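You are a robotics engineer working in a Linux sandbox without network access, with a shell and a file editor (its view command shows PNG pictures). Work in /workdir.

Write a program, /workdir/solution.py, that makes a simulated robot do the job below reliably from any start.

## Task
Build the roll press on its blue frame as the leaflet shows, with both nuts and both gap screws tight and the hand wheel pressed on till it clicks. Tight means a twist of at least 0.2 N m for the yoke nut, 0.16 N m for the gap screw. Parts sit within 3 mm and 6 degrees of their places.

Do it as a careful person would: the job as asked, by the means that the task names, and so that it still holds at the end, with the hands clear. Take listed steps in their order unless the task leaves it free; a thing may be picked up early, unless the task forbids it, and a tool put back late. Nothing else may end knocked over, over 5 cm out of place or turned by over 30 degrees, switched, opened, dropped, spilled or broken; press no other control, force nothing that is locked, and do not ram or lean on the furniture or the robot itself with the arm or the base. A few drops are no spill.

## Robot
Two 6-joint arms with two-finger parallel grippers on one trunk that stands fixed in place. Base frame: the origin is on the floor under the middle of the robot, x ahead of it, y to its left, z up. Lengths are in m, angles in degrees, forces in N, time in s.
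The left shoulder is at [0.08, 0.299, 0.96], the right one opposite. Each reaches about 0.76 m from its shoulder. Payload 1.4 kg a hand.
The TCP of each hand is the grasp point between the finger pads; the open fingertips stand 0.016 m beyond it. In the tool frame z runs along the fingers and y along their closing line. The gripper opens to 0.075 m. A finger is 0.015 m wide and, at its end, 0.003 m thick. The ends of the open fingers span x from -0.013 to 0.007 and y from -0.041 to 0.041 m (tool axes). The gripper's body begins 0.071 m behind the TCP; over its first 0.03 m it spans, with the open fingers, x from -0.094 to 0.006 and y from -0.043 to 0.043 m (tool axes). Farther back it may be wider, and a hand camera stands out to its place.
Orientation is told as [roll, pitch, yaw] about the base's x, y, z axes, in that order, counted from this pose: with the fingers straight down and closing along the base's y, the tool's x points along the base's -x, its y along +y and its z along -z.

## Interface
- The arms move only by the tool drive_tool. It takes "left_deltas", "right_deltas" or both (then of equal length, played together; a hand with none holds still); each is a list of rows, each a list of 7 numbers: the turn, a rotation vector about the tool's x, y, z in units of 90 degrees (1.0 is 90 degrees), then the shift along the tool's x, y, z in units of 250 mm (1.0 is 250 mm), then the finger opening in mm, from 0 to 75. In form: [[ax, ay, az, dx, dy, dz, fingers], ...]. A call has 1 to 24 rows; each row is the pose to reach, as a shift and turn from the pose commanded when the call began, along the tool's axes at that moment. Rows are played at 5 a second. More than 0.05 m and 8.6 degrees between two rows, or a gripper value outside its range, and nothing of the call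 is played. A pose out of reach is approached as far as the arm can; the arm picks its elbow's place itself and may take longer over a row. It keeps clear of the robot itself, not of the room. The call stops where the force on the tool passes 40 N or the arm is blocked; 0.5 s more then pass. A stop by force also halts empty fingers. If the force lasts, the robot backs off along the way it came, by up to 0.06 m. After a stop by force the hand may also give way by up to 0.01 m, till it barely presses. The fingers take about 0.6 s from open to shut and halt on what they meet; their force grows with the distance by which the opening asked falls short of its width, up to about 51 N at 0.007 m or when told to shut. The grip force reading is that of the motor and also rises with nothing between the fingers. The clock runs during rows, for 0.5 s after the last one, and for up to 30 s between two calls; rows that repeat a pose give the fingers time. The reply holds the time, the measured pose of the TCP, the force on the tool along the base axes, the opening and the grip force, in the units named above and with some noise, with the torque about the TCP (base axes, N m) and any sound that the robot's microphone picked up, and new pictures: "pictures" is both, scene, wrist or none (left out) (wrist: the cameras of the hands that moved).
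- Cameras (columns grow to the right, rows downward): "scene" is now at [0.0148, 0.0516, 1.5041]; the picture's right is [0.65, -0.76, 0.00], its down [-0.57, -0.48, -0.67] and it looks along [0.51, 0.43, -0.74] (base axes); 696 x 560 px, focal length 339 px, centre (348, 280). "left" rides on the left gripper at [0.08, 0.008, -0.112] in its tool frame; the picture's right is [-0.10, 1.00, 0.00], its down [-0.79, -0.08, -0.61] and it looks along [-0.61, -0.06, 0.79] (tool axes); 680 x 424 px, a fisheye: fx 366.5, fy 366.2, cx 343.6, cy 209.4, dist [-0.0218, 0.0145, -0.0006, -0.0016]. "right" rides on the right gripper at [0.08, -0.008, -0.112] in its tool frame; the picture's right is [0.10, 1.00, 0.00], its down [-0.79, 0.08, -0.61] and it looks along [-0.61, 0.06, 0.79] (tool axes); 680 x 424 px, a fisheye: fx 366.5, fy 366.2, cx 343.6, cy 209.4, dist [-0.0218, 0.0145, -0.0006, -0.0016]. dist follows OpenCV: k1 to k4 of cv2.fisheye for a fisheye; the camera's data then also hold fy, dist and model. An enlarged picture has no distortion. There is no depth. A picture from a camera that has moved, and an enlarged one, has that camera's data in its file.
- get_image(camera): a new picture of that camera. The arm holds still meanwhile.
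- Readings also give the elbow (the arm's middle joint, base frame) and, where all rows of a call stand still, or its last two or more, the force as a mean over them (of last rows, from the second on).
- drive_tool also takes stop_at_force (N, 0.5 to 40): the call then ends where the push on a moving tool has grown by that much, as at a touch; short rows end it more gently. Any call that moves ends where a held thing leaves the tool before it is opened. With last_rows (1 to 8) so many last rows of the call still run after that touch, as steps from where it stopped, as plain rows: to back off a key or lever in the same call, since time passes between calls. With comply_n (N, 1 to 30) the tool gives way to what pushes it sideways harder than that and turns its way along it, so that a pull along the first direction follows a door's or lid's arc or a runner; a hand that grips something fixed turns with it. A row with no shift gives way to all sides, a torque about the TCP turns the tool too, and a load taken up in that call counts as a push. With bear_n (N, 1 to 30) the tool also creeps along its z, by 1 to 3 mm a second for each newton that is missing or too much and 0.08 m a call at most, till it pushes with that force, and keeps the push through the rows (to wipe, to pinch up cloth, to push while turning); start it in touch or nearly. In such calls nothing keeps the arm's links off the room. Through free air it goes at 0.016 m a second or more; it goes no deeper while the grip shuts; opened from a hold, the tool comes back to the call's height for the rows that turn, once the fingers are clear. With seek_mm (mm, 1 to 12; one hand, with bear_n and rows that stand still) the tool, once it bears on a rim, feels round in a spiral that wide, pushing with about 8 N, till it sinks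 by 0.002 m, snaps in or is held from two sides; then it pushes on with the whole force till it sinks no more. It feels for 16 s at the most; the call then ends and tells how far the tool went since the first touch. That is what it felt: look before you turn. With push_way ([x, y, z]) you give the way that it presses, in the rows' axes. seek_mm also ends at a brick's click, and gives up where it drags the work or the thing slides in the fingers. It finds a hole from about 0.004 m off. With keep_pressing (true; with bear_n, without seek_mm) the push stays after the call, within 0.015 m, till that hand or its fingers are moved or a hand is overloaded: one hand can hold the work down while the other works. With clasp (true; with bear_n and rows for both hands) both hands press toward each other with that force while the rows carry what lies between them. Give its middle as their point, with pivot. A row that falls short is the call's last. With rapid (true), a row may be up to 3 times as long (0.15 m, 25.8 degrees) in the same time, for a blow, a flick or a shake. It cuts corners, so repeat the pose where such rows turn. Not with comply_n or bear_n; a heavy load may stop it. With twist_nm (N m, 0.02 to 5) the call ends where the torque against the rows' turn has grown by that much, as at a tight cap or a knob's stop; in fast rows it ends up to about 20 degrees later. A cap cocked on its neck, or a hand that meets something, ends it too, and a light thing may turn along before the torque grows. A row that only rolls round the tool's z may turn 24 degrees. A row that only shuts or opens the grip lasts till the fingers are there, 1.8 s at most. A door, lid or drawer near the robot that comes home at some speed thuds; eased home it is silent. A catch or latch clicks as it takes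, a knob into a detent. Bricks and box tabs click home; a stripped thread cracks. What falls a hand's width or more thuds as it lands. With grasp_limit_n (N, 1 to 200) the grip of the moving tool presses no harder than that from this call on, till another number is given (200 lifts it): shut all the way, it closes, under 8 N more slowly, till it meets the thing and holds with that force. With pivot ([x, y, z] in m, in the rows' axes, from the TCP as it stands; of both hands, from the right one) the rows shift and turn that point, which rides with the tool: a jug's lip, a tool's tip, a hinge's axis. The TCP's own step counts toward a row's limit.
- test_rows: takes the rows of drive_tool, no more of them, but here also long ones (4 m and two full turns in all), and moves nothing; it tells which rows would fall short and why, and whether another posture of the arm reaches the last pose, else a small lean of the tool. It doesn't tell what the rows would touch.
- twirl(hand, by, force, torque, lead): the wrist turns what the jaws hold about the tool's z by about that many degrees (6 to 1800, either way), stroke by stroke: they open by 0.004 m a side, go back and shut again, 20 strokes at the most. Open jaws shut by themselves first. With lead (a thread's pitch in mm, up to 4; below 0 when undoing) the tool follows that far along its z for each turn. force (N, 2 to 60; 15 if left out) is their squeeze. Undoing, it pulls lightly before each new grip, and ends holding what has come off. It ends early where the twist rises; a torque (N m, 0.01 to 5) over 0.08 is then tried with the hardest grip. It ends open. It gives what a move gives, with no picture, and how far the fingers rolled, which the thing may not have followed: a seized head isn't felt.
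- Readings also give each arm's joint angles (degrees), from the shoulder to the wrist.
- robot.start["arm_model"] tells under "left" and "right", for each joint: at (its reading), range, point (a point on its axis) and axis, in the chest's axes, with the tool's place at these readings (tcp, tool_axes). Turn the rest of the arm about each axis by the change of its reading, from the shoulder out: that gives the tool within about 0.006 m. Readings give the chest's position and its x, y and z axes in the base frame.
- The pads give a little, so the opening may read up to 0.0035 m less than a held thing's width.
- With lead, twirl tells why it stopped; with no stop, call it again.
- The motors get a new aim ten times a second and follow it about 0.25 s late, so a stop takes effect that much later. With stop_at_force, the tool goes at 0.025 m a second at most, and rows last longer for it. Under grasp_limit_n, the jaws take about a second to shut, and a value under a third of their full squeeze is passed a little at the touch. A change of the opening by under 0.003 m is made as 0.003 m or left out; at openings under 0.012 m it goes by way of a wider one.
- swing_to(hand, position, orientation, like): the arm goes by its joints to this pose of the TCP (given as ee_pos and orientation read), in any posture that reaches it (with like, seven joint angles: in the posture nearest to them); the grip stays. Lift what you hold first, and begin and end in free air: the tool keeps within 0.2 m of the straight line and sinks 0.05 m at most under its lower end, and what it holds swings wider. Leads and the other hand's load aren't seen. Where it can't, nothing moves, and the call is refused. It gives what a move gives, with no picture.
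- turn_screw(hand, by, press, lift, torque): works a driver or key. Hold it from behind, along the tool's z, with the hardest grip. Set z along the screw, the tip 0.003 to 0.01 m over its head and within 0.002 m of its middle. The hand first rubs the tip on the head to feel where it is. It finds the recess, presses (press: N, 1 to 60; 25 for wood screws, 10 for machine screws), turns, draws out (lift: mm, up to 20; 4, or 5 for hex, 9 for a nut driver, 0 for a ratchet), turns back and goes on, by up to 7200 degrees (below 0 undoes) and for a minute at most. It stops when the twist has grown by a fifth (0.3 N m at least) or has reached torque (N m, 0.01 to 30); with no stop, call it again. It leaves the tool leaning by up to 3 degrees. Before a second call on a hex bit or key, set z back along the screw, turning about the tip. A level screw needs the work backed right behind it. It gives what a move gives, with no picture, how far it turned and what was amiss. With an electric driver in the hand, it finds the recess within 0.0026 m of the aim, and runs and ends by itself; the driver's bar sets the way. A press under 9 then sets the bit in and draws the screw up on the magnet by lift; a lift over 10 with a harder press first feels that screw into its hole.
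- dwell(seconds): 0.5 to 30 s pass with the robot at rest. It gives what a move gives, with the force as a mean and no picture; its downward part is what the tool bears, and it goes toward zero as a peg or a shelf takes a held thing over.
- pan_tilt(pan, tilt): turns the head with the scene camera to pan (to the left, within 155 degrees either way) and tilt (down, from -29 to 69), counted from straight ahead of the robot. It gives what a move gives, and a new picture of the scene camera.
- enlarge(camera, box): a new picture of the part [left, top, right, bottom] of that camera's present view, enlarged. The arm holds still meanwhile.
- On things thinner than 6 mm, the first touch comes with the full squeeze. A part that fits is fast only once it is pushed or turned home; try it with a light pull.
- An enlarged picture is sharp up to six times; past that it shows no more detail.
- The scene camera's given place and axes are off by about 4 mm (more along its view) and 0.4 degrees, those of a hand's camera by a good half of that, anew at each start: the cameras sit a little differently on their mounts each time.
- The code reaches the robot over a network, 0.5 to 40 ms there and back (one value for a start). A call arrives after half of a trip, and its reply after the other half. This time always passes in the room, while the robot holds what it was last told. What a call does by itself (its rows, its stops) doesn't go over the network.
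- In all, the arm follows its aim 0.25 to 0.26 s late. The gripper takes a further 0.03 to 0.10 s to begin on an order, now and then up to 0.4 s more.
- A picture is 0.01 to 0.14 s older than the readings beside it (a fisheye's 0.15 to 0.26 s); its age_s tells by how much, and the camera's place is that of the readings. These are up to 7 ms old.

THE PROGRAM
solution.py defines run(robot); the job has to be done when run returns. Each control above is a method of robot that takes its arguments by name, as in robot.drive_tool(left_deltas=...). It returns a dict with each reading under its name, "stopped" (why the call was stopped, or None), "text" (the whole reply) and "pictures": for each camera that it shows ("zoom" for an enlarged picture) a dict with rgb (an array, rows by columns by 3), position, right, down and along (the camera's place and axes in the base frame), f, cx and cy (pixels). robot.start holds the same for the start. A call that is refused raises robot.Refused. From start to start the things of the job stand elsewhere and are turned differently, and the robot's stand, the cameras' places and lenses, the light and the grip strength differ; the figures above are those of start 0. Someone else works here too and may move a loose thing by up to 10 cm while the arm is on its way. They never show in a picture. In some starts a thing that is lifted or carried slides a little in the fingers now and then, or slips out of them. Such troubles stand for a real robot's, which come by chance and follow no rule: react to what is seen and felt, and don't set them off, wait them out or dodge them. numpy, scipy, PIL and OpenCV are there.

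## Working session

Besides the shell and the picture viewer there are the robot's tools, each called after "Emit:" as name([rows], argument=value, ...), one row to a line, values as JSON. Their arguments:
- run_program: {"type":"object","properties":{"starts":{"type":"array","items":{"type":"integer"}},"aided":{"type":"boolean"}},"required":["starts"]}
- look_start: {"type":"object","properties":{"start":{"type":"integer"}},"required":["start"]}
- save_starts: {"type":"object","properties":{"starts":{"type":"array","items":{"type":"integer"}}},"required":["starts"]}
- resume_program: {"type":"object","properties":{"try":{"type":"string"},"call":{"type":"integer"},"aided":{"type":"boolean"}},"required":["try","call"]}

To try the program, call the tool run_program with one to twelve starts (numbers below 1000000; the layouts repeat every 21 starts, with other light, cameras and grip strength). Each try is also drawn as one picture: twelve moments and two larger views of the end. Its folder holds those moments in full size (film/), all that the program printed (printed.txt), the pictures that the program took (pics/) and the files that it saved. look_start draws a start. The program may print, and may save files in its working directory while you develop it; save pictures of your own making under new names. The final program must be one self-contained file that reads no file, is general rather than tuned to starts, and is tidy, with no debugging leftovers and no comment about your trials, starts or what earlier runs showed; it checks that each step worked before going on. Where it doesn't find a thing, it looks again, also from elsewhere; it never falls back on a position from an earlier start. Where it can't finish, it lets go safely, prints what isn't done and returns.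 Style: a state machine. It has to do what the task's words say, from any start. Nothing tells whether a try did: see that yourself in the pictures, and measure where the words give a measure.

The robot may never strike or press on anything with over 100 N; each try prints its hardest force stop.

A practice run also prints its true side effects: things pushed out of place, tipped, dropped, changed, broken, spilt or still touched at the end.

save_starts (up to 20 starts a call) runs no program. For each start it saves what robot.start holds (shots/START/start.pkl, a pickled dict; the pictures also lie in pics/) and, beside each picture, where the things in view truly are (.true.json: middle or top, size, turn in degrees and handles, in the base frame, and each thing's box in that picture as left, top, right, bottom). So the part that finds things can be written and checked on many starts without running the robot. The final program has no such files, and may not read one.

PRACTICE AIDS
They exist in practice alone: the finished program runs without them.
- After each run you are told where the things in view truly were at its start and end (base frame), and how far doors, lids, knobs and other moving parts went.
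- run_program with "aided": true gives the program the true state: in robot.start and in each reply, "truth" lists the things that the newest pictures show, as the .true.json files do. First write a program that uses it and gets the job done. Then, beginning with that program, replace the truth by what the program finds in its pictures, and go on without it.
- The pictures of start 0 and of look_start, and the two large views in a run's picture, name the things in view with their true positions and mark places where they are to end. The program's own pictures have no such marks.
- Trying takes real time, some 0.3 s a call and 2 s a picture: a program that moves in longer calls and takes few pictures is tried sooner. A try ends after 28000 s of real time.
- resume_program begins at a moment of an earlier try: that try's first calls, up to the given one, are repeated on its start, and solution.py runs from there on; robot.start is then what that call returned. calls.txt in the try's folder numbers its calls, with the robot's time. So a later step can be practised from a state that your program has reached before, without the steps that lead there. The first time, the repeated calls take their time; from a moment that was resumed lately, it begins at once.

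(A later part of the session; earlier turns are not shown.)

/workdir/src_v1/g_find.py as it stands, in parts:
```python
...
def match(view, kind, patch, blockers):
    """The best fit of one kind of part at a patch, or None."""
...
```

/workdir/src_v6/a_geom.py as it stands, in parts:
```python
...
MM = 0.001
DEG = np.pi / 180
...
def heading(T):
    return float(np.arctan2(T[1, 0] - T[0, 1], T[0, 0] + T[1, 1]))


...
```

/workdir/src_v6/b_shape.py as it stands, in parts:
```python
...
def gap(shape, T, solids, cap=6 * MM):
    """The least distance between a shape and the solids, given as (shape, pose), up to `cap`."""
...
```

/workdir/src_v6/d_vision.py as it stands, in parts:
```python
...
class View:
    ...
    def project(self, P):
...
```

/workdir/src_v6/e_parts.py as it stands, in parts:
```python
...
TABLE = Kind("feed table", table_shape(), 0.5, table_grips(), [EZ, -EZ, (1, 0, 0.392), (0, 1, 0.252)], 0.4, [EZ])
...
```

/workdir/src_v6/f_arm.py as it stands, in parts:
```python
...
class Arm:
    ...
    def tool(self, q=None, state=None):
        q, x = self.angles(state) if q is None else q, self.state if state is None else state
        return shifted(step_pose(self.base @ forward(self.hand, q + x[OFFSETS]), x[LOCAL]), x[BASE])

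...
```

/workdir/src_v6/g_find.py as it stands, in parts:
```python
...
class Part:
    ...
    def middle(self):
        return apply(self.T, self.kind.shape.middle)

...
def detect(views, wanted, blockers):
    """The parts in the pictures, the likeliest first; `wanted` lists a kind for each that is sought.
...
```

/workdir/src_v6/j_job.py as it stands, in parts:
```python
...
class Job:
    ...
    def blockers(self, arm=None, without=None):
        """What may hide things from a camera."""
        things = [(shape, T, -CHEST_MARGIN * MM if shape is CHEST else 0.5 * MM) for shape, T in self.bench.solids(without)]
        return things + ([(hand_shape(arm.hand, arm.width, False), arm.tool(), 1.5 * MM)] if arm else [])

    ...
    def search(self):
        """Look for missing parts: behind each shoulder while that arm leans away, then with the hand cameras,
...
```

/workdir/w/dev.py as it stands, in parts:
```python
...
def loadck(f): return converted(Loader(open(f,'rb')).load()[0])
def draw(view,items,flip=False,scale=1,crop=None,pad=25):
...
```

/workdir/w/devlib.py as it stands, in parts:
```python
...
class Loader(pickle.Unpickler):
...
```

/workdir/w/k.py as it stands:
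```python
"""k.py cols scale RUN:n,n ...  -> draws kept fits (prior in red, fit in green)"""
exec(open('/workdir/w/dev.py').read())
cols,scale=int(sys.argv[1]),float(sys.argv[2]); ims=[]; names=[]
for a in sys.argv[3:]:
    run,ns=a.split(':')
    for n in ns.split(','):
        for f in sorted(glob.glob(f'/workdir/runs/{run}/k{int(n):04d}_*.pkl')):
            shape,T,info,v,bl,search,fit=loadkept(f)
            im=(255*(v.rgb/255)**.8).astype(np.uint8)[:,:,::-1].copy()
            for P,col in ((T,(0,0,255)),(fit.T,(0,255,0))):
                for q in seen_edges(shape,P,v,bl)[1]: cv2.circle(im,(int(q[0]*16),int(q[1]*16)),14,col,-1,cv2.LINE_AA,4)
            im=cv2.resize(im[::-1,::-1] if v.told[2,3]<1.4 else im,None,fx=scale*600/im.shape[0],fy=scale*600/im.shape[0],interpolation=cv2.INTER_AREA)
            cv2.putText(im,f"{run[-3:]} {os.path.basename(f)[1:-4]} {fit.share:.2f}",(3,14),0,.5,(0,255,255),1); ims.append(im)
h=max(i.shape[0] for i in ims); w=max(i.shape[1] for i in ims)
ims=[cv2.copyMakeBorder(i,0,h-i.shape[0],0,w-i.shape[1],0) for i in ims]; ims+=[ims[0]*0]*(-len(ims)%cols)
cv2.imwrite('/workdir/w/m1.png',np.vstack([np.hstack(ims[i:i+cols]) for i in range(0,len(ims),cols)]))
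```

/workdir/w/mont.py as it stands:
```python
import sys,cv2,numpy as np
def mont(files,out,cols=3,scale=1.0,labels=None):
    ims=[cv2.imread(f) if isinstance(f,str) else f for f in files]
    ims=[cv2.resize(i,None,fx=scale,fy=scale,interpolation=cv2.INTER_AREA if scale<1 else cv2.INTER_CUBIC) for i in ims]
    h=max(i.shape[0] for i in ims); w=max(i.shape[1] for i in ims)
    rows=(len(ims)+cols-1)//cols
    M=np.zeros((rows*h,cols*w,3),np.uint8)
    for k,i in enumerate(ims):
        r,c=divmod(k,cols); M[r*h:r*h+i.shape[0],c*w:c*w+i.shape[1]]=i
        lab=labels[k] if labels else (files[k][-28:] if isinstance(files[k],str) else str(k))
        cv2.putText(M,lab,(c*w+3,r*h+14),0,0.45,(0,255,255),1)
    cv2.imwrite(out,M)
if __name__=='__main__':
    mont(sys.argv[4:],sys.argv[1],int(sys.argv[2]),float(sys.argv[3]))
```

```bash
cd /workdir; sed -n 484,520p runs/062_start254/notes.txt | cut -c1-190; echo ---255; sed -n 256,268p runs/062_start255/notes.txt | cut -c1-170; echo ---258; sed -n 274,288p runs/062_start258/notes.txt | cut -c1-170;  sed -n 586,640p runs/062_start258/notes.txt | grep -v "locate\|== " | cut -c1-190; python3 w/k.py 3 0.9 062_start255:1104,1108 062_start257:1549,1553,1588,1609
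```

```text
[782 1417s]   locate 0.67 [ 0.43  0.52 -0.56  0.09 -0.04 -0.09] chi 0.9
[782 1417s] dive [-4.85 -2.27 16.35 -0.75  1.4  -0.  ] -0.244 [-1.04 -0.74  1.23]
[785 1420s] held 0.59 92 [-2.6  -0.5   0.6  -0.41  2.26  1.46]
[788 1422s]   locate 0.63 [-0.12  0.43  0.07  0.04 -0.    0.01] chi 0.3
[799 1435s]   settled 7 1.55 [ 0.66  0.11  3.9   2.02 -1.02 -0.99]
[802 1437s]   locate 0.53 [ 1.42  1.23  2.14  0.02 -0.07  0.01] chi 6.3
[816 1453s]   settled 8 1.59 [-0.65 -0.53 -5.73  0.97  0.52 -0.71]
[818 1454s]   locate 0.64 [-0.15  0.48  0.35  0.05 -0.01 -0.02] chi 0.3
[832 1470s]   settled 10 7.92 [-5.16 -4.08 -8.56  1.05  0.22 -1.04]
[835 1472s]   locate 0.41 [ 2.7   0.6   3.65 -0.04 -0.07  0.02] chi 16.2
[849 1488s]   settled 10 3.31 [ 2.22  1.46  4.44  2.37 -1.45 -0.77]
[853 1492s]   locate 0.47 [ 2.46  0.4   1.39  0.04 -0.05 -0.04] chi 5.7
[853 1492s] dive [-3.61 -0.58 13.99 -2.39  1.64 -0.  ] 2.139 [-1.68 -0.95 -0.21]
[853 1492s] == start_thread left gap screw
[853 1492s] first stroke 45
[855 1496s] HEARD thud
[856 1498s] == reach_knob left gap screw
[856 1498s] winding left [ 0.77  0.   -0.64] [0. 0. 4.] -60.0 35.0
[864 1519s]   locate 0.69 [ 0.93  1.6  -0.01  0.11 -0.02  0.02] chi 0.8
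[865 1519s] knob 0.02 [ 0.02 -0.03 13.96  0.    0.    0.18] 13.961
[866 1521s] == wind left gap screw
[867 1522s]   settled 1 0.76 [-0.63  0.21  1.76  0.47  0.23  0.02]
[868 1528s] stroke [-0.48  0.67  0.5 ] [-1.7 -0.1 -0.1] 0.03 25.7
[869 1529s] TROUBLE the fingers lose the left gap screw
[869 1529s] == recover left gap screw
[869 1529s] == inspect left gap screw
[871 1530s]   locate 0.78 [-0.82 -2.04  0.28 -0.11 -0.04 -0.21] chi 1.3
[871 1530s] check left gap screw 0.02 2 [-0.01 -0.   -0.1   0.01 -0.03  0.11] 0.01 0.08
[875 1540s] check left gap screw 0.03 5 [-0.02  0.05 -0.12 -0.11 -0.06 -0.45] 0.03 0.03
[880 1549s]   locate 0.78 [ 0.01  1.24 -0.19  0.1   0.08  0.08] chi 0.5
[880 1549s] check left gap screw 0.01 1 [ 0.01 -0.    0.14  0.01  0.02 -0.29] 0.01 0.05
[884 1555s]   locate 0.7 [-0.92  0.66 -0.69  0.02  0.11 -0.07] chi 0.9
[884 1555s] check left gap screw 0.02 3 [-0.05 -0.02 -0.17  0.03 -0.08 -0.19] 0.01 0.04
[884 1555s] == survey left gap screw
[895 1563s] stock 4 of 5 [] []
[895 1563s] == choose left gap screw
[895 1563s] == search left gap screw
---255
[406 580s] == complete right upper half bearing
[406 580s] == choose yoke
[406 580s] plan yoke yoke (3.0, [('l', 163)], 0) [ 0.57 -0.07 -0.82] [ 0.57  0.   -0.82] 0.0
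[406 580s] == pick yoke
[414 598s]   locate 0.86 [ 0.04  4.01 -1.74  0.25  0.    0.12] chi 3.0
[414 598s] part yoke 0.86 [ 0.36  2.39 -0.06  0.12 -0.01  0.03]
[418 603s]   locate 0.66 [-0.13 -1.15 -0.21  0.08 -0.02 -0.12] chi 0.3
[418 603s] part yoke 0.66 [-0.12 -0.78 -0.03  0.05 -0.02 -0.09]
[423 609s] STOPPED drive_tool stopped in row 3 (left hand): the force on the tool passed its limit at 40 N (the readings are from after the stop); the commanded pose is n
[425 611s]   settled 7 0.9 [-0.52 -0.03 -1.15  0.31 -0.42  0.39]
[426 612s] width 23.9 24.0
[427 614s] == carry yoke
[431 621s]   locate 0.72 [ 1.77  2.1   0.84  0.03 -0.08  0.32] chi 2.4
---258
[485 713s]   locate 0.72 [ 0.29  0.12  0.17 -0.06  0.   -0.  ] chi 0.3
[485 713s] check right upper half bearing 0.78 80 [-0.04 -0.09  1.27 -0.01 -0.02  0.11] 0.72 0.32
[485 713s] == complete right upper half bearing
[485 713s] == choose yoke
[485 713s] plan yoke yoke (3.1, [('l', 163)], 0) [ 0.57 -0.01 -0.82] [ 0.57  0.   -0.82] 0.0
[485 713s] == pick yoke
[494 733s]   locate 0.9 [10.43  6.18 -4.98  0.26  0.06  0.49] chi 17.8
[494 733s] part yoke 0.9 [10.09  4.81 -0.55  0.1   0.01  0.4 ]
[495 735s] STOPPED drive_tool stopped in row 5 (left hand): the force on the tool passed its limit at 40 N (the readings are from after the stop); the commanded pose is n
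[496 736s] STOPPED drive_tool stopped in row 4 (left hand): the force on the tool passed its limit at 40 N (the readings are from after the stop); the commanded pose is n
[499 738s]   locate 0.78 [ 2.83 -2.91 -1.55  0.16 -0.11 -0.12] chi 5.6
[499 738s] part yoke 0.78 [ 2.33 -2.02 -0.22  0.07 -0.11 -0.08]
[520 762s]   settled 13 1.36 [-1.02 -0.29  1.    0.71  1.74  0.31]
[521 764s] width 23.8 24.0
[524 768s] == carry yoke
[986 1892s]   settled 3 0.85 [ 0.14  0.25 -1.16 -0.95 -0.1  -1.06]
[990 1896s] dive [ 0.1  -0.27 19.07  0.89  0.35 -0.  ] -2.963 [-1.84 -0.58 -0.57]
[993 1899s] held 0.27 41 [ 0.18  1.23  0.09  0.44 -1.09  4.02]
[994 1899s] held 0.77 118 [ 3.79  2.57 -0.33  3.09 -3.55 -2.95]
[994 1899s] revised [ 0.21  0.08  0.23  0.02  6.02 -0.01] None
[994 1899s] TROUBLE the right gap screw has slid in the fingers
[999 1909s] held 0.66 102 [ 4.07 -0.13  1.41  0.17 -5.5  -3.54]
[1007 1920s]   settled 7 6.71 [-10.67   0.95 -11.19   0.22   2.04  -0.04]
[1010 1924s] plan right gap screw right (3.1, [('r', 44)], 0) [ 0.64  0.04 -0.77] [ 0.48  0.43 -0.77] 0.0
[1014 1929s] part gap screw 0.07 [-0.29 -0.5  -0.18  0.03  0.   -0.95]
[1014 1929s]   other None
[1014 1929s] TROUBLE the gap screw is not where it was seen
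[1025 1937s] stock 4 of 4 [] [('gap sc', [-6, -332], 0.52)]
[1025 1937s] plan right gap screw right (5.5, [('r', 45)], 0) [ 0.71  0.01 -0.71] [ 0.57  0.42 -0.71] 0.0
[1030 1948s] part gap screw 0.0 [0. 0. 0. 0. 0. 0.]
[1030 1948s]   other None
[1030 1948s] TROUBLE the gap screw is not where it was seen
[1041 1956s] stock 4 of 4 [] [('gap sc', [0, -264], 0.72, [-0.0, 0.0, -1.0])]
[1041 1956s] plan right gap screw spare (14.2, [('r', 83), ('l', 106)], 65) [ 0.82 -0.06 -0.57] [ 0.55 -0.15 -0.82] 0.0
[1046 1970s] part gap screw 0.75 [ 2.22 -2.17 -0.03  0.1  -0.04  0.36]
[1050 1975s] part gap screw 0.56 [ 0.25  1.14  0.13  0.18 -0.    3.11]
[1050 1975s]   other None
[1051 1977s]   settled 1 0.87 [-0.96  0.23 -0.77 -0.27 -0.03 -0.37]
[1052 1978s] width 29.5 30.2
[1057 1991s] held 0.55 97 [ 1.62  0.13  0.09  0.45  0.2  -2.6 ]
[1060 1995s]   settled 2 0.4 [-0.9  -0.43 -0.39  0.15  0.04  0.16]
[1063 1999s] plan right gap screw right (6.6, [('l', 106)], 12) [-0.25  0.07 -0.97] [ 0.88  0.39 -0.26] 0.0
[1073 2022s] part gap screw 0.04 [-0.01 -0.74  0.03  0.24 -0.   -0.53]
[1073 2022s]   other None
[1073 2022s] TROUBLE the gap screw is not where it was seen
[1084 2031s] stock 4 of 4 [] [('gap sc', [-181, 32], 0.65, [1.0, -0.1, 0.0])]
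```

```bash
cd /workdir; cat src/g_find.py
```

```text
# ---------------------------------------------------------------- finding things on the bench

class Look:
    """How a kind of part is recognised: the colour, place and size of its most striking patch, the steps in which
    its turn on the bench is tried, and the merit from which a fit counts."""

    def __init__(self, colour, patch, size, step, sure=0.5):
        self.colour, self.patch, self.size, self.step, self.sure = colour, np.array(patch) * MM, size * MM, step * DEG, sure


class Part:
    """A loose part, on the bench or on a stand."""

    def __init__(self, kind, T, stand=None, merit=1.0):
        self.kind, self.T, self.stand, self.merit = kind, T, stand, merit

    def middle(self):
        return apply(self.T, self.kind.shape.middle)

    def certain(self):
        return self.merit > 1.35 * LOOKS[self.kind].sure

    def solids(self):
        return [(self.kind.shape, self.T)] + [(self.stand, footing(self.T))] * bool(self.stand)

    def overlaps(self, other):
        return norm(self.middle() - other.middle()) < 15 * MM or min(gap(*solid, other.solids()) for solid in self.solids()) < -3 * MM


GEAR = Look("black", (0, 85, 0), 22, 3, 0.38)
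LOOKS = {HALF: Look("bronze", (0, 0, 9), 30, 15), DOUBLE: Look("bronze", (0, 0, 17), 30, 15), NUT: Look("bronze", (0, 0, 11), 30, 15),
         YOKE: Look("yellow", (0, 62, 6), 44, 5), SCREW: Look("red", (0, 0, 46), 28, 10), TABLE: Look("white", (0, 0, 27), 44, 10),
         WHEEL: Look("black", (0, 10, 0), 40, 10), LOWER_ROLL: GEAR, UPPER_ROLL: GEAR}
BENCH_AREA = np.array([[-0.27, -0.55], [0.28, 0.48]])  # where parts are sought, in the frame's axes
BENCH_HEIGHT = 0.74  # of a usual workbench; the fit of the frame tells the true one


def scale_at(view, point):
    """Pixels per metre at a point."""
    return view.f[0] / norm(point - view.T[:3, 3])


def hidden(view, point, blockers):
    return any(shape.hides(apply(inv(T), view.T[:3, 3]), apply(inv(T), [point]), grow)[0] for shape, T, grow in blockers)


def footing(T):
    """The level pose on the bench under T, turned as its y axis is."""
    return pose((T[0, 3], T[1, 3], 0), rot(np.arctan2(-T[0, 1], T[1, 1]) * EZ))


def patches(view, colour, size, height):
    """The places on the bench where a patch of this colour and size stands out in the picture, each after its merit."""
    cell = 2 * MM
    axes = [np.arange(BENCH_AREA[0, i], BENCH_AREA[1, i], cell) for i in range(2)]
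    ground = np.stack(np.broadcast_arrays(axes[0][:, None], axes[1], height), -1)
    uv = view.project(ground)
    seen = view.inside(uv, 5)
    image = sample(view.smooth(1.5), uv)
    plain = likeness(image, "grey")
    if (seen & (plain > 0.5)).sum() < 200:
        return []
    light = np.log(image.mean(-1) + 15)
    light -= np.median(light[seen & (plain > 0.5)])
    mask = {"white": plain * ramp(light, 0.12, 0.3), "black": plain * ramp(light, -0.45, -0.85)}.get(colour, likeness(image, colour))

    def blurred(values, width):
        return cv2.GaussianBlur(values.astype(np.float32), (0, 0), width / cell)

    inner = blurred(mask, 0.3 * size)
    around = [np.roll(inner, np.rint(0.8 * size / cell * p).astype(int), (0, 1)) for p in polygon(12, 1)]
    merit = inner - np.max([np.minimum(a, b) for a, b in zip(around[:6], around[6:])], 0)
    bench = blurred(plain * (np.abs(light + 0.08) < 0.28), 0.03)
    peaks = (inner == cv2.dilate(inner, np.ones((7, 7)))) & (merit > 0.2) & (bench > 0.22) & seen
    return list(zip(merit[peaks] - 0.5 * np.abs(uv[peaks] / view.extent - 0.5).max(1), ground[peaks]))


def spill(view, shape, T, colour):
    """How much of the shape's colour lies right beside its silhouette."""
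    outlines = [cv2.convexHull(view.project(apply(T, c)).astype(np.float32))[:, 0] for c in shape.corners]
    width = max(2, int(1.5 * MM * scale_at(view, T[:3, 3])))
    low = np.clip(np.vstack(outlines).min(0).astype(int) - 4 * width, 0, view.extent - 2)
    high = np.clip(np.vstack(outlines).max(0).astype(int) + 4 * width, low + 1, view.extent)
    mask = np.zeros((high - low)[::-1], np.uint8)
    for outline in outlines:
        cv2.fillConvexPoly(mask, np.rint(outline - low).astype(np.int32), 1)
    away = cv2.distanceTransform(1 - mask, cv2.DIST_L2, 3)
    beside = view.smooth(0.7)[low[1]:high[1], low[0]:high[0]][(away > width) & (away <= 3 * width)]
    return float(likeness(beside, colour).mean()) if len(beside) else 0.0


def grooved(view, T, height):
    """Whether a face of a bearing shows the lights and shades of a groove."""
    face = np.stack(np.broadcast_arrays(np.linspace(-11, 11, 23), np.array([[-6], [0], [6]]), height), -1) * MM
    light = sample(view.smooth(0.7), view.project(apply(T, face))).mean((0, 2)) + 15
    return light.max() > 1.3 * light.min()


def rough_poses(view, kind, rest, patch, blockers):
    """The two poses of a lying part that suit a patch best, each with its merit."""
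    look, scale = LOOKS[kind], scale_at(view, patch)
    spot = apply(rest.T, look.patch)
    centre = view.on_level(view.project(patch), spot[2])
    tries = []
    for yaw in np.arange(0, rest.period - 1e-6, look.step):
        T = pose(centre, rot(yaw * EZ)) @ pose(-spot) @ rest.T
        shift, merit = best_slide(view, [(kind.shape, T)], blockers, 0.4 * look.size * scale, 1.3 * MM * scale)
        tries.append((merit, shifted(T, view.on_level(view.project(centre) + shift, centre[2]) - centre)))
    return sorted(tries, key=lambda t: -t[0])[:2]


def fitted_part(view, kind, rest, T, blockers):
    """The part that lies near T, with the merit of its fit."""
    blockers = blockers + [(rest.stand, footing(T), 0)] * bool(rest.stand)
    prior, reach = np.linalg.inv(kind.doubt(T, 5, 10, 1)), max(5, 3 * MM * scale_at(view, T[:3, 3]))
    fit = max((fit_pose(kind.shape, T @ spin, prior, [view], blockers, reach) for spin in [np.eye(4)] + kind.spins), key=lambda f: f.merit)
    merit = fit.merit - 0.05 * (not rest.usual)
    if LOOKS[kind].colour in ("bronze", "red"):
        merit -= 1.5 * spill(view, kind.shape, fit.T, LOOKS[kind].colour)
    if rest.stand:
        merit -= 0.2 * ramp(spill(view, kind.shape, fit.T, "green"), 0.06, 0.01)
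    return Part(kind, kind.levelled(T, fit.T), rest.stand, merit)


def identify(view, kinds, patch, blockers):
    """The part of one of these kinds that lies at a patch; None if the picture shows none surely."""
    blockers = [b for b in blockers if norm((b[1][:3, 3] - patch)[:2]) < b[0].size + 0.2]
    parts, least = [], 0.25
    for usual in (True, False):
        if not any(part.certain() for part in parts):
            tries = [(merit, kind, rest, T) for kind in kinds for rest in kind.rests if rest.usual == usual
                     for merit, T in rough_poses(view, kind, rest, patch, blockers)]
            least = max([least] + [0.75 * t[0] for t in tries])
            parts += [fitted_part(view, *t[1:], blockers) for t in tries if t[0] > least]
    part = max(parts, key=lambda p: p.merit, default=None)
    note("   tried", [(p.kind.name[:4], p.T[2, :3].round(1).tolist(), round(p.merit, 2)) for p in sorted(parts, key=lambda p: -p.merit)[:4]]) if VERBOSE else None  # DEV
    if part is None or part.merit < LOOKS[part.kind].sure:
        return None
    if part.kind is HALF and abs(part.T[2, 2]) > 0.9:
        upright = part.T[2, 2] > 0
        if grooved(view, part.T, HALF_HIGH * upright) != upright:
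            part.T = part.T @ turned(np.eye(4), HALF.shape.middle, np.pi * EY)
    if part.kind is YOKE and part.T[0, 0] < 0:
        part.T = part.T @ pose(R=rot(np.pi * EZ))
    return part


def long_end(view, T, blockers):
    """How well the picture shows the upper roll's long end on the roll at T; None if that end is not in view."""
    if seen_edges(SHAFT, T, view, blockers)[4].sum() < 0.4 * seen_edges(SHAFT, T, view, [])[4].sum() + 5:
        return None
    return fit_pose(SHAFT, T, spread(1, 0.3), [view], blockers, 2 * MM * scale_at(view, T[:3, 3])).share


def measure_roll(roll, close_up, blockers):
    """Refit a roll in a picture of its own, and tell how well that shows a long end."""
    view = close_up(around(roll.T[:3, 3], 0.12, (-0.02, 0.02)))
    if view is None:
        return 0.25
    roll.T = fitted_part(view, roll.kind, roll.kind.rests[roll.stand is None], roll.T, blockers).T
    end = long_end(view, roll.T, blockers)
    return 0.25 if end is None else end


def detect(views, wanted, blockers):
    """The parts in the pictures, the likeliest first; `wanted` lists a kind for each that is sought.
    Every roll counts as the lower one."""
    found = []
    for colour, size in sorted({(LOOKS[k].colour, LOOKS[k].size) for k in wanted}, key=lambda g: (g[0], g[1])):
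        sought = [k for k in wanted if (LOOKS[k].colour, LOOKS[k].size) == (colour, size)]
        rivals = [k for k in KINDS if LOOKS[k] in [LOOKS[other] for other in sought] and k is not UPPER_ROLL]
        height = apply(rivals[0].rests[0].T, LOOKS[rivals[0]].patch)[2]
        seeds = [(merit, patch, view) for view in views for merit, patch in patches(view, colour, size, height)]
        tried = []
        for _, patch, view in sorted(seeds, key=lambda seed: -seed[0]):
            if sum(part.certain() and part.kind in rivals for part in found) >= len(sought):
                break
            known = blockers + [(shape, T, 2 * MM) for part in found if part.certain() for shape, T in part.solids()]
            if sum(norm(patch - p) < 0.3 * size for p in tried) < 2 and not hidden(view, patch, known):
                tried.append(patch)
                part = identify(view, rivals, patch, blockers)
                if part and not any(other.merit > part.merit and part.overlaps(other) for other in found):
                    found = [other for other in found if not part.overlaps(other)] + [part]
    return sorted(found, key=lambda part: -part.merit)


def enlarged(robot, wide, points):
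    """The part of the scene camera's picture that holds the points, posed as `wide` is; None if they are outside."""
    uv = wide.project(points)
    low, high = np.maximum(uv.min(0), 0), np.minimum(uv.max(0), wide.extent)
    if (high - low).min() < 30:
        return None
    view = View(robot.enlarge(camera="scene", box=np.r_[low, high].astype(int).tolist())["pictures"]["zoom"])
    return view.at(wide.T @ inv(wide.told) @ view.told)


def around(point, radius, heights=(0, 0.06)):
    """The corners of a box about a point."""
    radius = np.broadcast_to(radius, 2)
    return np.array([point + (i * radius[0], j * radius[1], z) for i in (-1, 1) for j in (-1, 1) for z in heights])


def find_frame(robot, wide):
    """The blue frame's pose in the robot's base frame, with its front toward the robot; None if it is not in view."""
    mask = cv2.morphologyEx((likeness(wide.smooth(0.7), "blue") > 0.5).astype(np.uint8), cv2.MORPH_CLOSE, np.ones((3, 3)))
    _, _, stats, centres = cv2.connectedComponentsWithStats(mask)
    for blob in 1 + np.argsort(-stats[1:, cv2.CC_STAT_AREA]):
        spot = wide.on_level(centres[blob], BENCH_HEIGHT + 0.025) - 0.025 * EZ
        if norm(spot[:2]) > 1.1 or stats[blob, cv2.CC_STAT_AREA] / scale_at(wide, spot) ** 2 < 0.008:
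            continue
        view = enlarged(robot, wide, around(spot, 0.14, (0, 0.1)))
        if view is None:
            continue
        scale, tries = scale_at(view, spot), []
        for yaw in np.arctan2(spot[1], spot[0]) + np.arange(-88, 90, 4) * DEG:
            T = pose(spot, rot(yaw * EZ))
            shift, merit = best_slide(view, [(FRAME, T)], [], 0.04 * scale, 2.5 * MM * scale)
            tries.append((merit, shifted(T, view.on_level(view.project(spot) + shift, spot[2]) - spot)))
        T = max(tries, key=lambda t: t[0])[1]
        fit = fit_pose(FRAME, T, spread(25, (0.4, 0.4, 4)), [view], [], 8 * MM * scale)
        if fit.share > 0.5:
            return fit.T
    return None


def find_leaflet(view):
    """The leaflet's pose behind the frame: the line on the bench at which its light paper begins."""
    light = np.log(view.smooth(0.7).mean(-1) + 15)
    places = np.stack(np.meshgrid(np.arange(0.1, 0.34, 0.003), np.arange(-0.2, 0.2, 0.01), 0), -1).reshape(-1, 1, 3)
    tries = []
    for yaw in np.arange(-25, 25) * DEG:
        R = rot(yaw * EZ)
        line = places + np.linspace(-0.21, 0.21, 22)[:, None] * R[:, 1]
        paper, bench = (sample(light, view.project(line + x * MM * R[:, 0])) for x in (5, -7))
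        merits = np.minimum(paper - bench, 0.4).mean(1)
        tries.append((merits.max(), pose(places[merits.argmax(), 0], R)))
    note("leaflet", max(t[0] for t in tries))  # DEV
    return max(tries, key=lambda t: t[0])[1]
```

View /workdir/w/m1.png

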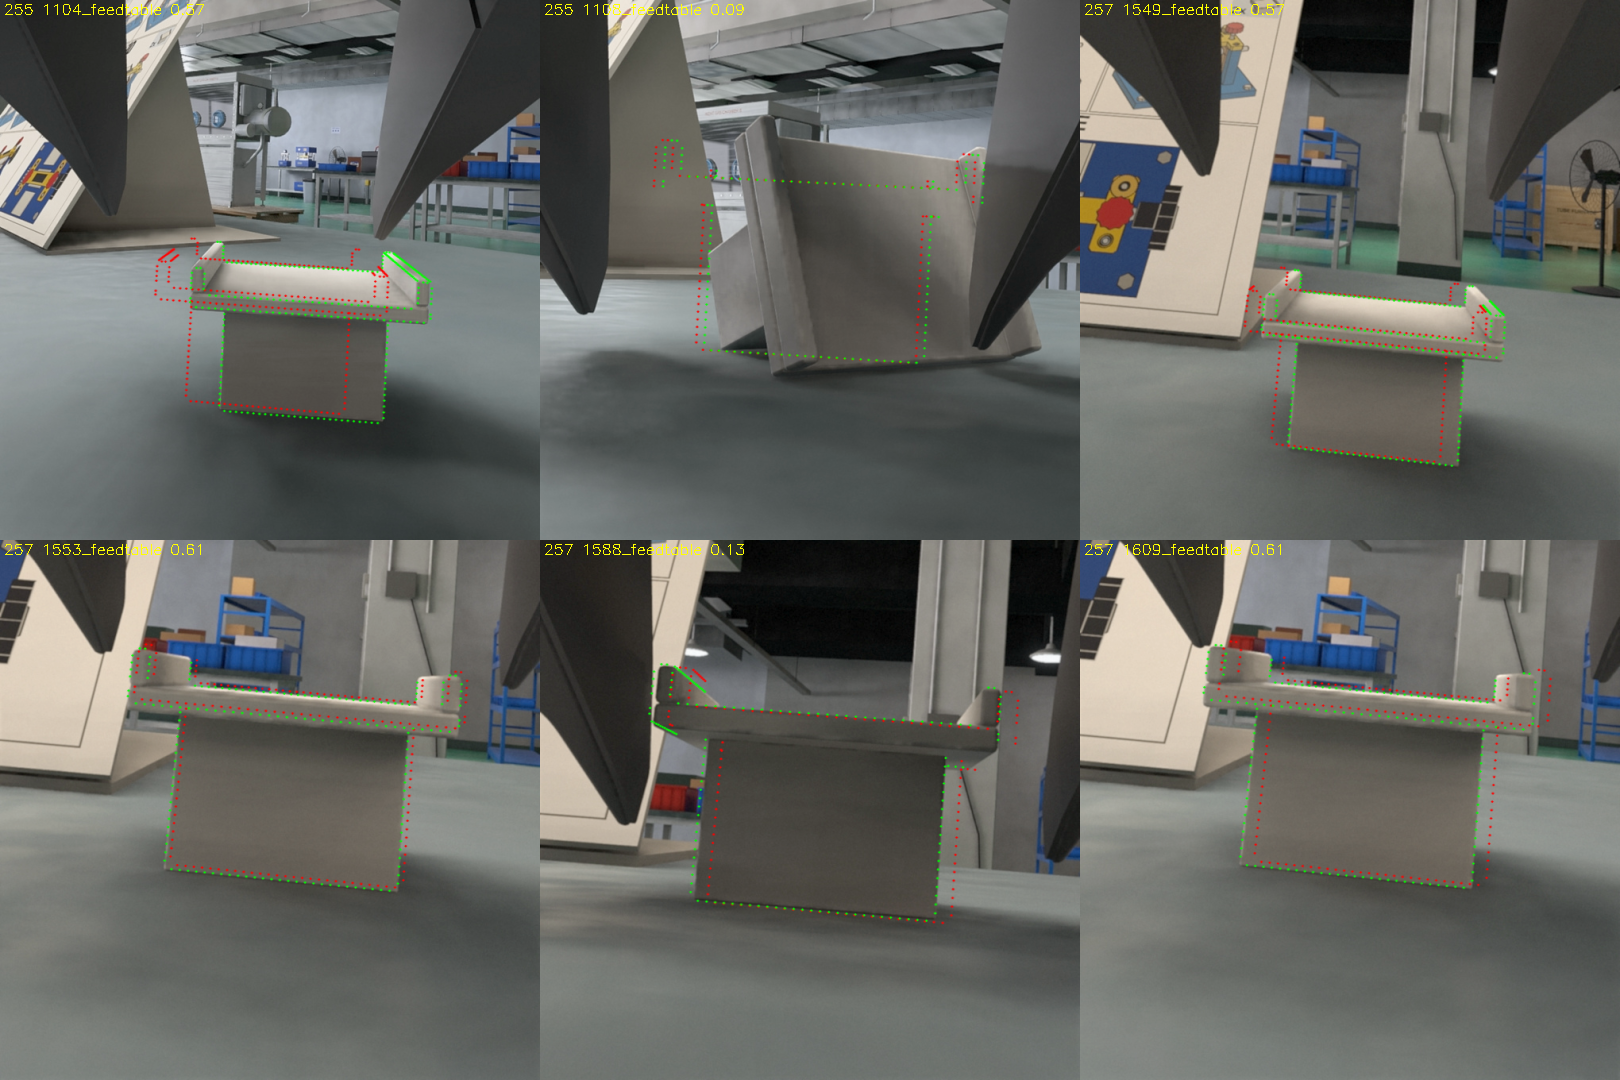

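```bash
cd /workdir; sed -n 455,484p runs/062_start254/notes.txt | cut -c1-170; echo; python3 - <<'E'
import glob,re
# for nuts and screws: arm, plan, number of calls from insert to start_thread, dives
for r in sorted(glob.glob('runs/06[12]_*')):
    L=open(r+'/notes.txt').read().splitlines(); out=[]
    for i,l in enumerate(L):
        m=re.match(r'\[(\d+) .*plan (\w+) gap screw (\w+) +\(([\d.]+), (\[.*\]), \d+\) (\[.*?\]) (\[.*?\])',l)
        if m and m.group(3)!='spare':
            j=next((k for k in range(i+1,len(L)) if '== start_thread' in L[k] or 'TROUBLE' in L[k] or '] plan' in L[k]),len(L)-1)
            out.append(f"{m.group(2)[0]}:{m.group(5)} c{m.group(4)} z{m.group(7).strip('[]').split()[-1]} n{int(L[j][1:].split()[0])-int(m.group(1))} d{sum('] dive' in x for x in L[i:j])}")
    print(r[-3:],' | '.join(out))
E
```

```text
[683 1307s] knob 0.56 [-0.24 -0.17 -0.06 -0.01 -0.06  0.  ] 0.0
[683 1307s] == tighten right yoke nut
[685 1311s]   settled 1 0.89 [-1.02  0.5  -0.61  0.5  -0.18  0.76]
[703 1328s] twists [0.   0.   0.27 0.35 0.34 0.26 0.29 0.2  0.21 0.2  0.22 0.33 0.35 0.33 0.41 0.31 0.34 0.37 0.29]
[707 1331s]   locate 0.38 [ 0.1  -0.2  -0.29 -0.01  0.   -0.01] chi 0.1
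[708 1331s] knob 0.7 [ 0.15 -1.01  0.69  0.05 -0.01 -0.  ] 0.714
[709 1334s] == complete right yoke nut
[709 1334s] == choose left gap screw
[709 1334s] plan left gap screw left  (3.4, [('r', 46)], 0) [ 0.77 -0.04 -0.64] [ 0.38  0.66 -0.64] 0.0
[709 1334s] == pick left gap screw
[713 1340s]   locate 0.89 [-2.76 -0.5   0.2  -0.42  0.15  0.31] chi 1.3
[713 1340s] part gap screw 0.89 [-2.26 -0.32  0.08 -0.36  0.13  0.32]
[716 1343s]   locate 0.69 [-1.11 -3.67 -0.5  -0.34  0.05 -0.39] chi 1.7
[716 1343s] part gap screw 0.69 [-0.95 -2.78 -0.21 -0.29  0.04 -0.34]
[718 1346s]   settled 2 0.81 [-0.68 -0.33  0.48  0.71 -0.63  0.56]
[719 1347s] width 29.6 30.2
[720 1349s] == carry left gap screw
[724 1356s]   locate 0.64 [ 2.38 -1.39  2.03  0.02 -0.05 -0.17] chi 4.8
[725 1356s] held 0.61 101 [ 1.69  0.28  0.09  0.5  -2.46  0.54]
[728 1360s]   settled 3 0.98 [ 0.11 -0.22  5.44 -0.89  0.95  1.38]
[728 1360s] == insert left gap screw
[732 1364s]   locate 0.61 [ 0.    1.83  0.89  0.07 -0.03  0.03] chi 4.1
[746 1380s]   settled 10 5.97 [ 4.02  2.47  4.22  0.66 -0.68 -0.69]
[749 1382s]   locate 0.64 [ 0.95  1.23  0.92  0.06 -0.06 -0.  ] chi 2.7
[762 1398s]   settled 10 6.45 [ -4.44  -2.53 -22.11  -1.63   2.43   0.03]
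[763 1398s]   locate 0.69 [ 0.15  0.   -0.08  0.03  0.   -0.01] chi 0.0
[770 1406s]   settled 7 1.37 [ 0.98  0.16  0.38 -0.07 -0.26 -0.06]
[773 1408s]   locate 0.63 [ 0.63  0.82  0.55  0.1  -0.06 -0.11] chi 2.5
[779 1415s]   settled 5 0.74 [ 0.04 -0.26 -2.18 -0.08  0.04 -0.4 ]
[782 1417s]   locate 0.67 [ 0.43  0.52 -0.56  0.09 -0.04 -0.09] chi 0.9

240 l:[('r', 46)] c3.1 z-0.64 n34 d1 | r:[('r', 43)] c0.6 z-0.82 n42 d1
241 l:[('r', 47)] c3.6 z-0.57 n30 d1 | r:[('r', 43)] c1.2 z-0.82 n29 d1
242 
243 l:[('r', 47)] c4.1 z-0.57 n26 d1 | r:[('r', 44)] c1.3 z-0.77 n34 d1
244 l:[('r', 47)] c3.5 z-0.57 n28 d1 | r:[('r', 43)] c1.0 z-0.82 n71 d4
245 l:[('r', 47)] c3.9 z-0.57 n43 d2 | r:[('r', 44)] c1.3 z-0.77 n34 d1
246 
247 l:[('r', 47)] c3.5 z-0.57 n76 d4 | r:[('r', 44)] c1.1 z-0.77 n32 d1
248 l:[('r', 47)] c3.5 z-0.57 n38 d1 | r:[('r', 43)] c1.0 z-0.82 n31 d1
249 l:[('r', 47)] c3.5 z-0.57 n32 d1 | r:[('r', 43)] c1.0 z-0.82 n47 d2
250 l:[('r', 47)] c3.5 z-0.57 n31 d1 | r:[('r', 43)] c1.0 z-0.82 n36 d1
251 l:[('r', 47)] c3.5 z-0.57 n27 d1 | r:[('r', 44)] c1.1 z-0.77 n81 d4
252 l:[('l', 43)] c0.9 z-0.82 n56 d4 | r:[('l', 46)] c2.4 z-0.64 n150 d4
253 l:[('r', 46)] c3.3 z-0.64 n30 d1 | r:[('r', 43)] c1.0 z-0.82 n47 d2
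254 l:[('r', 46)] c3.4 z-0.64 n144 d2 | l:[('r', 47)] c5.5 z-0.57 n66 d2
255 l:[('r', 46)] c2.9 z-0.64 n40 d2 | r:[('r', 43)] c0.6 z-0.82 n38 d1
256 
257 l:[('r', 47)] c3.5 z-0.57 n34 d1 | r:[('r', 43)] c1.2 z-0.82 n98 d4
258 l:[('r', 47)] c3.5 z-0.57 n27 d1 | r:[('r', 43)] c1.3 z-0.82 n91 d1 | r:[('r', 44)] c3.1 z-0.77 n4 d0 | r:[('r', 45)] c5.5 z-0.71 n5 d0 | r:[('l', 106)] c6.6 z-0.26 n10 d0 | r:[('l', 47)] c4.8 z-0.57 n99 d4
259 l:[('r', 47)] c3.5 z-0.57 n72 d4 | r:[('r', 43)] c1.0 z-0.82 n29 d1
261 l:[('r', 46)] c3.2 z-0.64 n67 d4 | r:[('r', 43)] c0.7 z-0.82 n68 d4
262 l:[('r', 47)] c3.5 z-0.57 n37 d1 | r:[('r', 43)] c1.2 z-0.82 n67 d4
263 l:[('r', 47)] c3.5 z-0.57 n43 d2 | r:[('r', 43)] c1.0 z-0.82 n43 d1
264 l:[('r', 47)] c4.0 z-0.57 n27 d1 | r:[('r', 44)] c1.3 z-0.77 n45 d2
```

```bash
cd /workdir; export OMP_NUM_THREADS=1; grep -n "def trace" -A12 w/devlib.py; grep -n "def offset" -A6 w/devlib.py; grep -n "FOREARM_BEND *=" src/*.py; python3 - <<'E'
import glob,re
for kind in ('gap screw','yoke nut'):
    out=[]
    for r in sorted(glob.glob('runs/06[12]_*')+glob.glob('runs/045_*')):
        L=open(r+'/notes.txt').read().splitlines()
        for i,l in enumerate(L):
            if '== start_thread' in l and kind in l:
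                m=re.search(r'dive \[(.*?)\] (\S+)',L[i-1]); v=[float(x) for x in m.group(1).split()]
                bad=any('thud' in x or 'TROUBLE' in x for x in L[i:i+14])
                out.append((round(float(m.group(2)),1),round((v[0]**2+v[1]**2)**.5,1),r[-3:]+'!' if bad else ''))
    print(kind,' '.join(f"{d}/{o}{b and ' '+b}" for d,o,b in sorted(out)))
E
```

```text
9:def trace(tag, arm, **k):
10-    DEV["log"].append(dict(tag=tag, n=DEV["n"], hand=arm.hand, q=arm.q.copy(), angles=arm.angles(), state=arm.state.copy(), wrench=np.r_[arm.force, arm.torque], weight=arm.weight, width=arm.width, **k))
11-    if tag == "settled": note("  settled", k["tries"], round(k["size"], 2), k["miss"] / UNITS)
12-    if tag == "locate": note("  locate", round(k["share"], 2), k["step"] / UNITS, "chi", round(k["chi"], 1))
13-def replay(shape, T, info, view, blockers, search, fit):
14-    if DEV.get("kept") == (DEV["n"], id(shape)): return
15-    DEV["kept"] = (DEV["n"], id(shape))
16-    name = [k.name for k in KINDS if k.shape is shape] + ["frame" if shape in (FRAME, YOKED, PRESS) else "other"]
17-    v = view.at(view.T); v.rgb = cv2.imencode(".jpg", view.rgb, [cv2.IMWRITE_JPEG_QUALITY, 96, cv2.IMWRITE_JPEG_SAMPLING_FACTOR, cv2.IMWRITE_JPEG_SAMPLING_FACTOR_444])[1]; v.cache = {}
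18-    with open(f"k{DEV['n']:04d}_{name[0].replace(' ', '')}.pkl", "wb") as f: Saver(f).dump((shape, T, info, v, blockers, search, fit))
19-def _names():
20-    d = {id(v): ("g", k) for k, v in globals().items() if isinstance(v, (type, Shape)) and getattr(v, "__module__", __name__) == __name__}
21-    for i, k in enumerate(KINDS):
121:def offset(job):
122-    T, seat = job.move.arm.held(), job.move.seat
123-    return pose_step(seat.T, T @ inv(seat.kind.own_turn(seat.T[:3, :3].T @ T[:3, :3]))) / UNITS
124-def keep_views(views):
125-    out = []
126-    for view in views:
127-        if view is not None:
src/e_arm.py:5:UPPER_ARM, FOREARM, FOREARM_BEND = 0.264, float(np.hypot(0.245, 0.06)), float(np.arctan2(0.06, 0.245))
gap screw 1.3/1.5 1.4/1.1 1.5/0.6 1.5/2.2 1.6/0.4 1.6/0.6 1.8/0.1 1.8/0.7 1.9/1.8 2.0/0.3 2.1/2.4 2.1/3.7 254! 2.2/1.2 3.6/3.4 5.0/1.9 5.0/4.6 5.5/4.5 5.6/2.9 5.7/4.4 5.8/3.3 5.9/2.3 5.9/2.7 6.1/4.0 6.1/4.7 6.1/5.3 6.3/4.7 6.4/2.5 6.4/4.8 6.5/5.1 6.6/0.8 6.6/1.6 6.6/4.5 6.6/4.6 6.7/4.0 6.7/4.5 6.8/3.5 6.8/3.7 6.8/4.2 6.8/4.7 6.8/5.4 6.9/3.2 6.9/3.9 7.0/3.9 7.0/4.0 7.0/4.2 7.1/3.7 7.2/1.6 7.2/4.1 7.3/3.7 7.3/3.7 7.4/3.7 7.5/2.9 7.5/3.3 7.5/4.2 7.6/3.7 7.6/4.2 7.6/4.8 7.7/4.8 7.8/3.2 7.8/3.3 7.8/3.7 7.9/3.2 7.9/3.6 8.1/3.9
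yoke nut 1.6/0.7 1.7/1.3 1.8/0.8 1.8/2.0 1.9/0.8 1.9/0.9 1.9/1.7 2.0/1.1 2.0/1.2 2.0/1.3 2.1/0.6 2.2/0.3 2.2/0.8 2.2/1.3 2.3/0.8 2.3/0.8 2.3/0.8 2.3/0.9 2.3/1.3 2.3/1.8 2.4/0.2 2.4/0.3 2.4/0.5 2.4/0.7 2.4/0.7 2.4/0.9 2.4/1.0 2.4/1.3 2.5/0.8 2.5/0.9 2.5/0.9 2.5/1.0 2.5/1.3 2.5/1.3 2.6/0.3 2.6/0.4 2.6/0.6 2.6/0.7 2.6/0.8 2.6/1.0 2.7/0.5 2.7/0.5 2.7/0.6 2.7/0.7 2.7/0.7 2.7/0.8 2.7/0.8 2.7/0.9 2.7/1.0 2.7/1.0 2.7/1.2 2.7/1.2 2.7/1.2 2.7/1.3 2.8/0.8 2.8/0.8 2.9/0.9 2.9/1.0 2.9/1.2 2.9/1.2 3.0/0.8 3.0/0.9 3.0/1.0 3.4/1.1 4.0/0.2 10.5/1.6
```

```bash
cd /workdir; export OMP_NUM_THREADS=1; cat w/dev.py | head -60; ls runs/062_start257 | grep "^v\|1544" | tail -20; cat w/t107.py | head -20
```

```text
import glob,os,pickle,json,sys
for _f in sorted(glob.glob('/workdir/src/*.py'))+['/workdir/w/devlib.py']: exec(compile(open(_f).read(),_f,'exec'))
def note(*a): print(*[round(float(x), 3) if isinstance(x, (float, np.floating)) else x for x in a])
def replay(*a): pass
np.set_printoptions(precision=2,suppress=True,linewidth=170)
sys.path.insert(0,'/workdir/w')
from mont import mont
def loadpic(f):
    f=f[:-4] if f.endswith('.png') else f
    p=pickle.load(open(f+'.pkl','rb')) if os.path.exists(f+'.pkl') else json.load(open(f+'.json'))
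    p['rgb']=cv2.imread(f+'.png')[:,:,::-1].copy(); return p
def loadkept(f):
    a=list(Loader(open(f,'rb')).load()); a[3].rgb=cv2.imdecode(a[3].rgb,1); return a
def loadck(f): return converted(Loader(open(f,'rb')).load()[0])
def draw(view,items,flip=False,scale=1,crop=None,pad=25):
    im=cv2.resize(view.rgb[:,:,::-1],None,fx=scale,fy=scale,interpolation=cv2.INTER_CUBIC).copy(); allu=[]
    for sh,T in items:
        P,_,_,col,cont,_=sh.outline(apply(inv(T),view.T[:3,3]))
        u=(view.project(apply(T,P))+.5)*scale-.5; allu.append(u)
        for q,c in zip(u,cont):
            if np.abs(q).max()<5000: cv2.circle(im,(int(q[0]*16),int(q[1]*16)),10,(0,255,0) if c else (255,0,255),-1,cv2.LINE_AA,4)
    if crop:
        u=allu[-1]; a=np.maximum(u.min(0)-pad,0).astype(int); b=(u.max(0)+pad).astype(int); im=im[a[1]:b[1],a[0]:b[0]]
    return im[::-1,::-1].copy() if flip else im
def drawres(v,shape,T,bl,scale=2,reach=5,flip=True):
    im=cv2.resize((255*(v.rgb/255)**.75).astype(np.uint8)[:,:,::-1],None,fx=scale,fy=scale,interpolation=cv2.INTER_CUBIC).copy()
    P,uv,nr,col,con,idx=seen_edges(shape,T,v,bl); off,w=nearest_edges(v,uv,nr,col,con,reach)
    for u,n,o,k,c in zip((uv+.5)*scale-.5,nr,off,w,con):
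        a=tuple((u*16).astype(int)); b=tuple(((u+n*o*scale*4)*16).astype(int))
        if k>.05: cv2.line(im,a,b,(0,0,255),1,cv2.LINE_AA,4)
        cv2.circle(im,a,20,((0,255,0) if c else (255,0,255)) if k>.05 else (255,255,0),-1,cv2.LINE_AA,4)
    return im[::-1,::-1].copy() if flip else im
c1544_choose.ck
c1544_pick.ck
v0012.pkl
v0787.pkl
v1544.pkl
v1579.pkl
v1599.pkl
v1634.pkl
v1677.pkl
v1714.pkl
exec(open('/workdir/w/dev.py').read())
for r in sys.argv[1:]:
    r,_,k=r.partition(':'); k=int(k or 0)
    d=f'runs/{r}/'; txt=open(d+'notes.txt').read().splitlines()
    n=int([l for l in txt if l.endswith('== pat rear feed table')][k][1:].split()[0])
    job=loadck(f'{d}c{n:04d}_pat.ck'); arm,seat,give=job.move.arm,job.move.seat,job.move.give
    hand, aside = hand_shape(arm.hand, RAILS), np.sign(seat.T[0, 3]) * 3 * MM * EX
    touch=next(x for x in range(60) if gap(hand, shifted(seat.T, aside + x * MM * EZ) @ give, [(TABLE.shape, seat.T)]) > 0)
    print(r,arm.hand,'touch',touch)
    for e in pickle.load(open(d+'log.pkl','rb')):
        if n-1<=e['n']<=n+9 and e['tag'] in('grip','follow','wait'):
            arm.state=e['state']; T=arm.tool(e['angles']); G=seat.T@give
            s=f"{e['n']} {e['tag']:6s} at {(T-G)[:3,3]/MM} rot {rotvec(T[:3,:3]@G[:3,:3].T)/DEG} q {e['angles'][1:4]/DEG} w {e['width']/MM:.1f} F {e['wrench'][:3].round(1)}"
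            if 'route' in e: s+=f" want {(arm.tool(e['route'][-1])-G)[:3,3]/MM} {e['route'][-1][1:4]/DEG}"
            print(s)
            if e['tag']=='follow' and len(e['route'])>6: break
```

```bash
cd /workdir; export OMP_NUM_THREADS=1; cat > w/t112.py <<'E'
exec(open('/workdir/w/dev.py').read())
def show(r,a,b,ck):
    d=f'runs/{r}/'; job=loadck(glob.glob(f'{d}c{ck:04d}_*.ck')[-1]); arm=job.move.arm
    print(r,arm.hand)
    for e in pickle.load(open(d+'log.pkl','rb')):
        if a<=e['n']<=b and e['tag'] in('follow','wait'):
            arm.state=e['state']; T=arm.tool(e['angles'])
            s=f"{e['n']} {e['tag']:6s} at {(T[:3,3]/MM).round()} q {(e['angles']/DEG).round(1)}"
            if 'route' in e: s+=f" want {(arm.tool(e['route'][-1])[:3,3]/MM).round()} {(e['route'][-1][:4]/DEG).round(1)} n{len(e['route'])}"
            print(s)
show('062_start255',1099,1108,1098)
show('062_start257',1549,1568,1544)
show('062_start254',729,763,728)
E
python3 w/t112.py; sed -n 124,135p w/devlib.py
```

```text
def keep_views(views):
    out = []
    for view in views:
        if view is not None:
            v = view.at(view.T); v.rgb = cv2.imencode(".jpg", view.rgb, [cv2.IMWRITE_JPEG_QUALITY, 96, cv2.IMWRITE_JPEG_SAMPLING_FACTOR, cv2.IMWRITE_JPEG_SAMPLING_FACTOR_444])[1]; v.cache = {}; out.append(v)
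    with open(f"v{DEV['n']:04d}.pkl", "wb") as f: Saver(f).dump(out)
def true_off(arm):
    if not DEV.get("aided"): return ""
    DEV["truth"] = []; arm.robot.get_image(camera="scene")
    things = DEV["truth"].get("things", []) if isinstance(DEV["truth"], dict) else DEV["truth"]
    return [(np.round((np.array(x["centre"]) - (0.636 if x["centre"][0] > 0.59 else 0.544, 0.0097, 0.7937)) / MM, 1).tolist(), x["yaw"], x["tilt"]) for x in things if x["name"] == "feed table" and abs(x["centre"][1]) < 0.05 and x["centre"][2] > 0.785]Traceback (most recent call last):
  File "/workdir/w/t112.py", line 11, in <module>
    show('062_start255',1099,1108,1098)
    ~~~~^^^^^^^^^^^^^^^^^^^^^^^^^^^^^^^
  File "/workdir/w/t112.py", line 3, in show
    d=f'runs/{r}/'; job=loadck(glob.glob(f'{d}c{ck:04d}_*.ck')[-1]); arm=job.move.arm
                                                                         ^^^^^^^^^^^^
AttributeError: 'NoneType' object has no attribute 'arm'
```

```bash
cd /workdir; export OMP_NUM_THREADS=1; cat > w/t113.py <<'E'
exec(open('/workdir/w/dev.py').read())
job=loadck('runs/062_start257/c1544_choose.ck')
views=Loader(open('runs/062_start257/v1544.pkl','rb')).load()
for v in views: v.rgb=cv2.imdecode(v.rgb,1)
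VERBOSE=True
print(job.bench.fixtures[0][1][:3,3]/MM, heading(job.bench.fixtures[0][1])/DEG)
job.bench.parts=[]
found=detect(views,[TABLE]*4,job.blockers())
for p in found: print(p.kind.name,(p.middle()/MM).round(),p.T[2,:3].round(1),round(p.merit,2),gap(p.kind.shape,p.T,job.bench.fixtures)/MM)
ims=[]
for p in found:
    v=max(views,key=lambda v:-np.abs(v.project(p.middle())/v.extent-.5).max())
    im=draw(v,[(p.kind.shape,p.T)],scale=2,crop=True,pad=200); ims.append(cv2.resize(im,(450,450)))
cv2.imwrite('w/m1.png',np.hstack(ims))
E
python3 w/t113.py; grep -n "LEAFLET" -B1 -A6 src/c_models.py | head -40
```

```text
[235. -30.   0.] 8.0
   tried [('feed', [0.0, 0.0, 1.0], np.float64(0.83)), ('feed', [0.0, 0.0, 1.0], np.float64(0.83))]
   tried [('feed', [0.9, 0.0, 0.4], np.float64(0.5)), ('feed', [0.9, 0.0, 0.4], np.float64(0.28)), ('feed', [0.0, 0.0, 1.0], np.float64(0.26)), ('feed', [-0.0, 0.0, -1.0], np.float64(0.24))]
   tried [('feed', [-0.0, 0.0, -1.0], np.float64(0.72)), ('feed', [-0.0, 0.0, -1.0], np.float64(0.37))]
feed table [ 203. -296.   18.] [0. 0. 1.] 0.83 6.0
feed table [234. 162.  18.] [-0.  0. -1.] 0.72 -36.80000000000014
feed table [-113.  -73.   16.] [0.9 0.  0.4] 0.5 6.0
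150-CRADLE = block_shape(((-28, 28), (-20, 34), (0, 4)), ((-27, 27), (-7, 21), (4, 18)))
151:LEAFLET = block_shape(((0, 150), (-225, 225), (0, 280)))  # the room that it takes up behind the middle of its foot
152-CHEST_MARGIN = 22  # by which the hands keep off the robot's chest plate, which is given in its base frame
153-CHEST = block_shape(np.array([(-72, 154), (-408, 408), (870, 893)]) + (-CHEST_MARGIN, CHEST_MARGIN))
154-
155-# Cross sections of a finger in tool axes: z, x from and to, inner and outer face beyond the half opening.
156-FINGER = [(16, -5, 6.8, 0, 3), (0, -20, 6.8, 0.4, 7.5), (-38, -58, 6.8, 2, 19.5), (-54, -95, 6.8, 3, 25), (-62, -95, 6.8, 3, 25.6)]
157-
```

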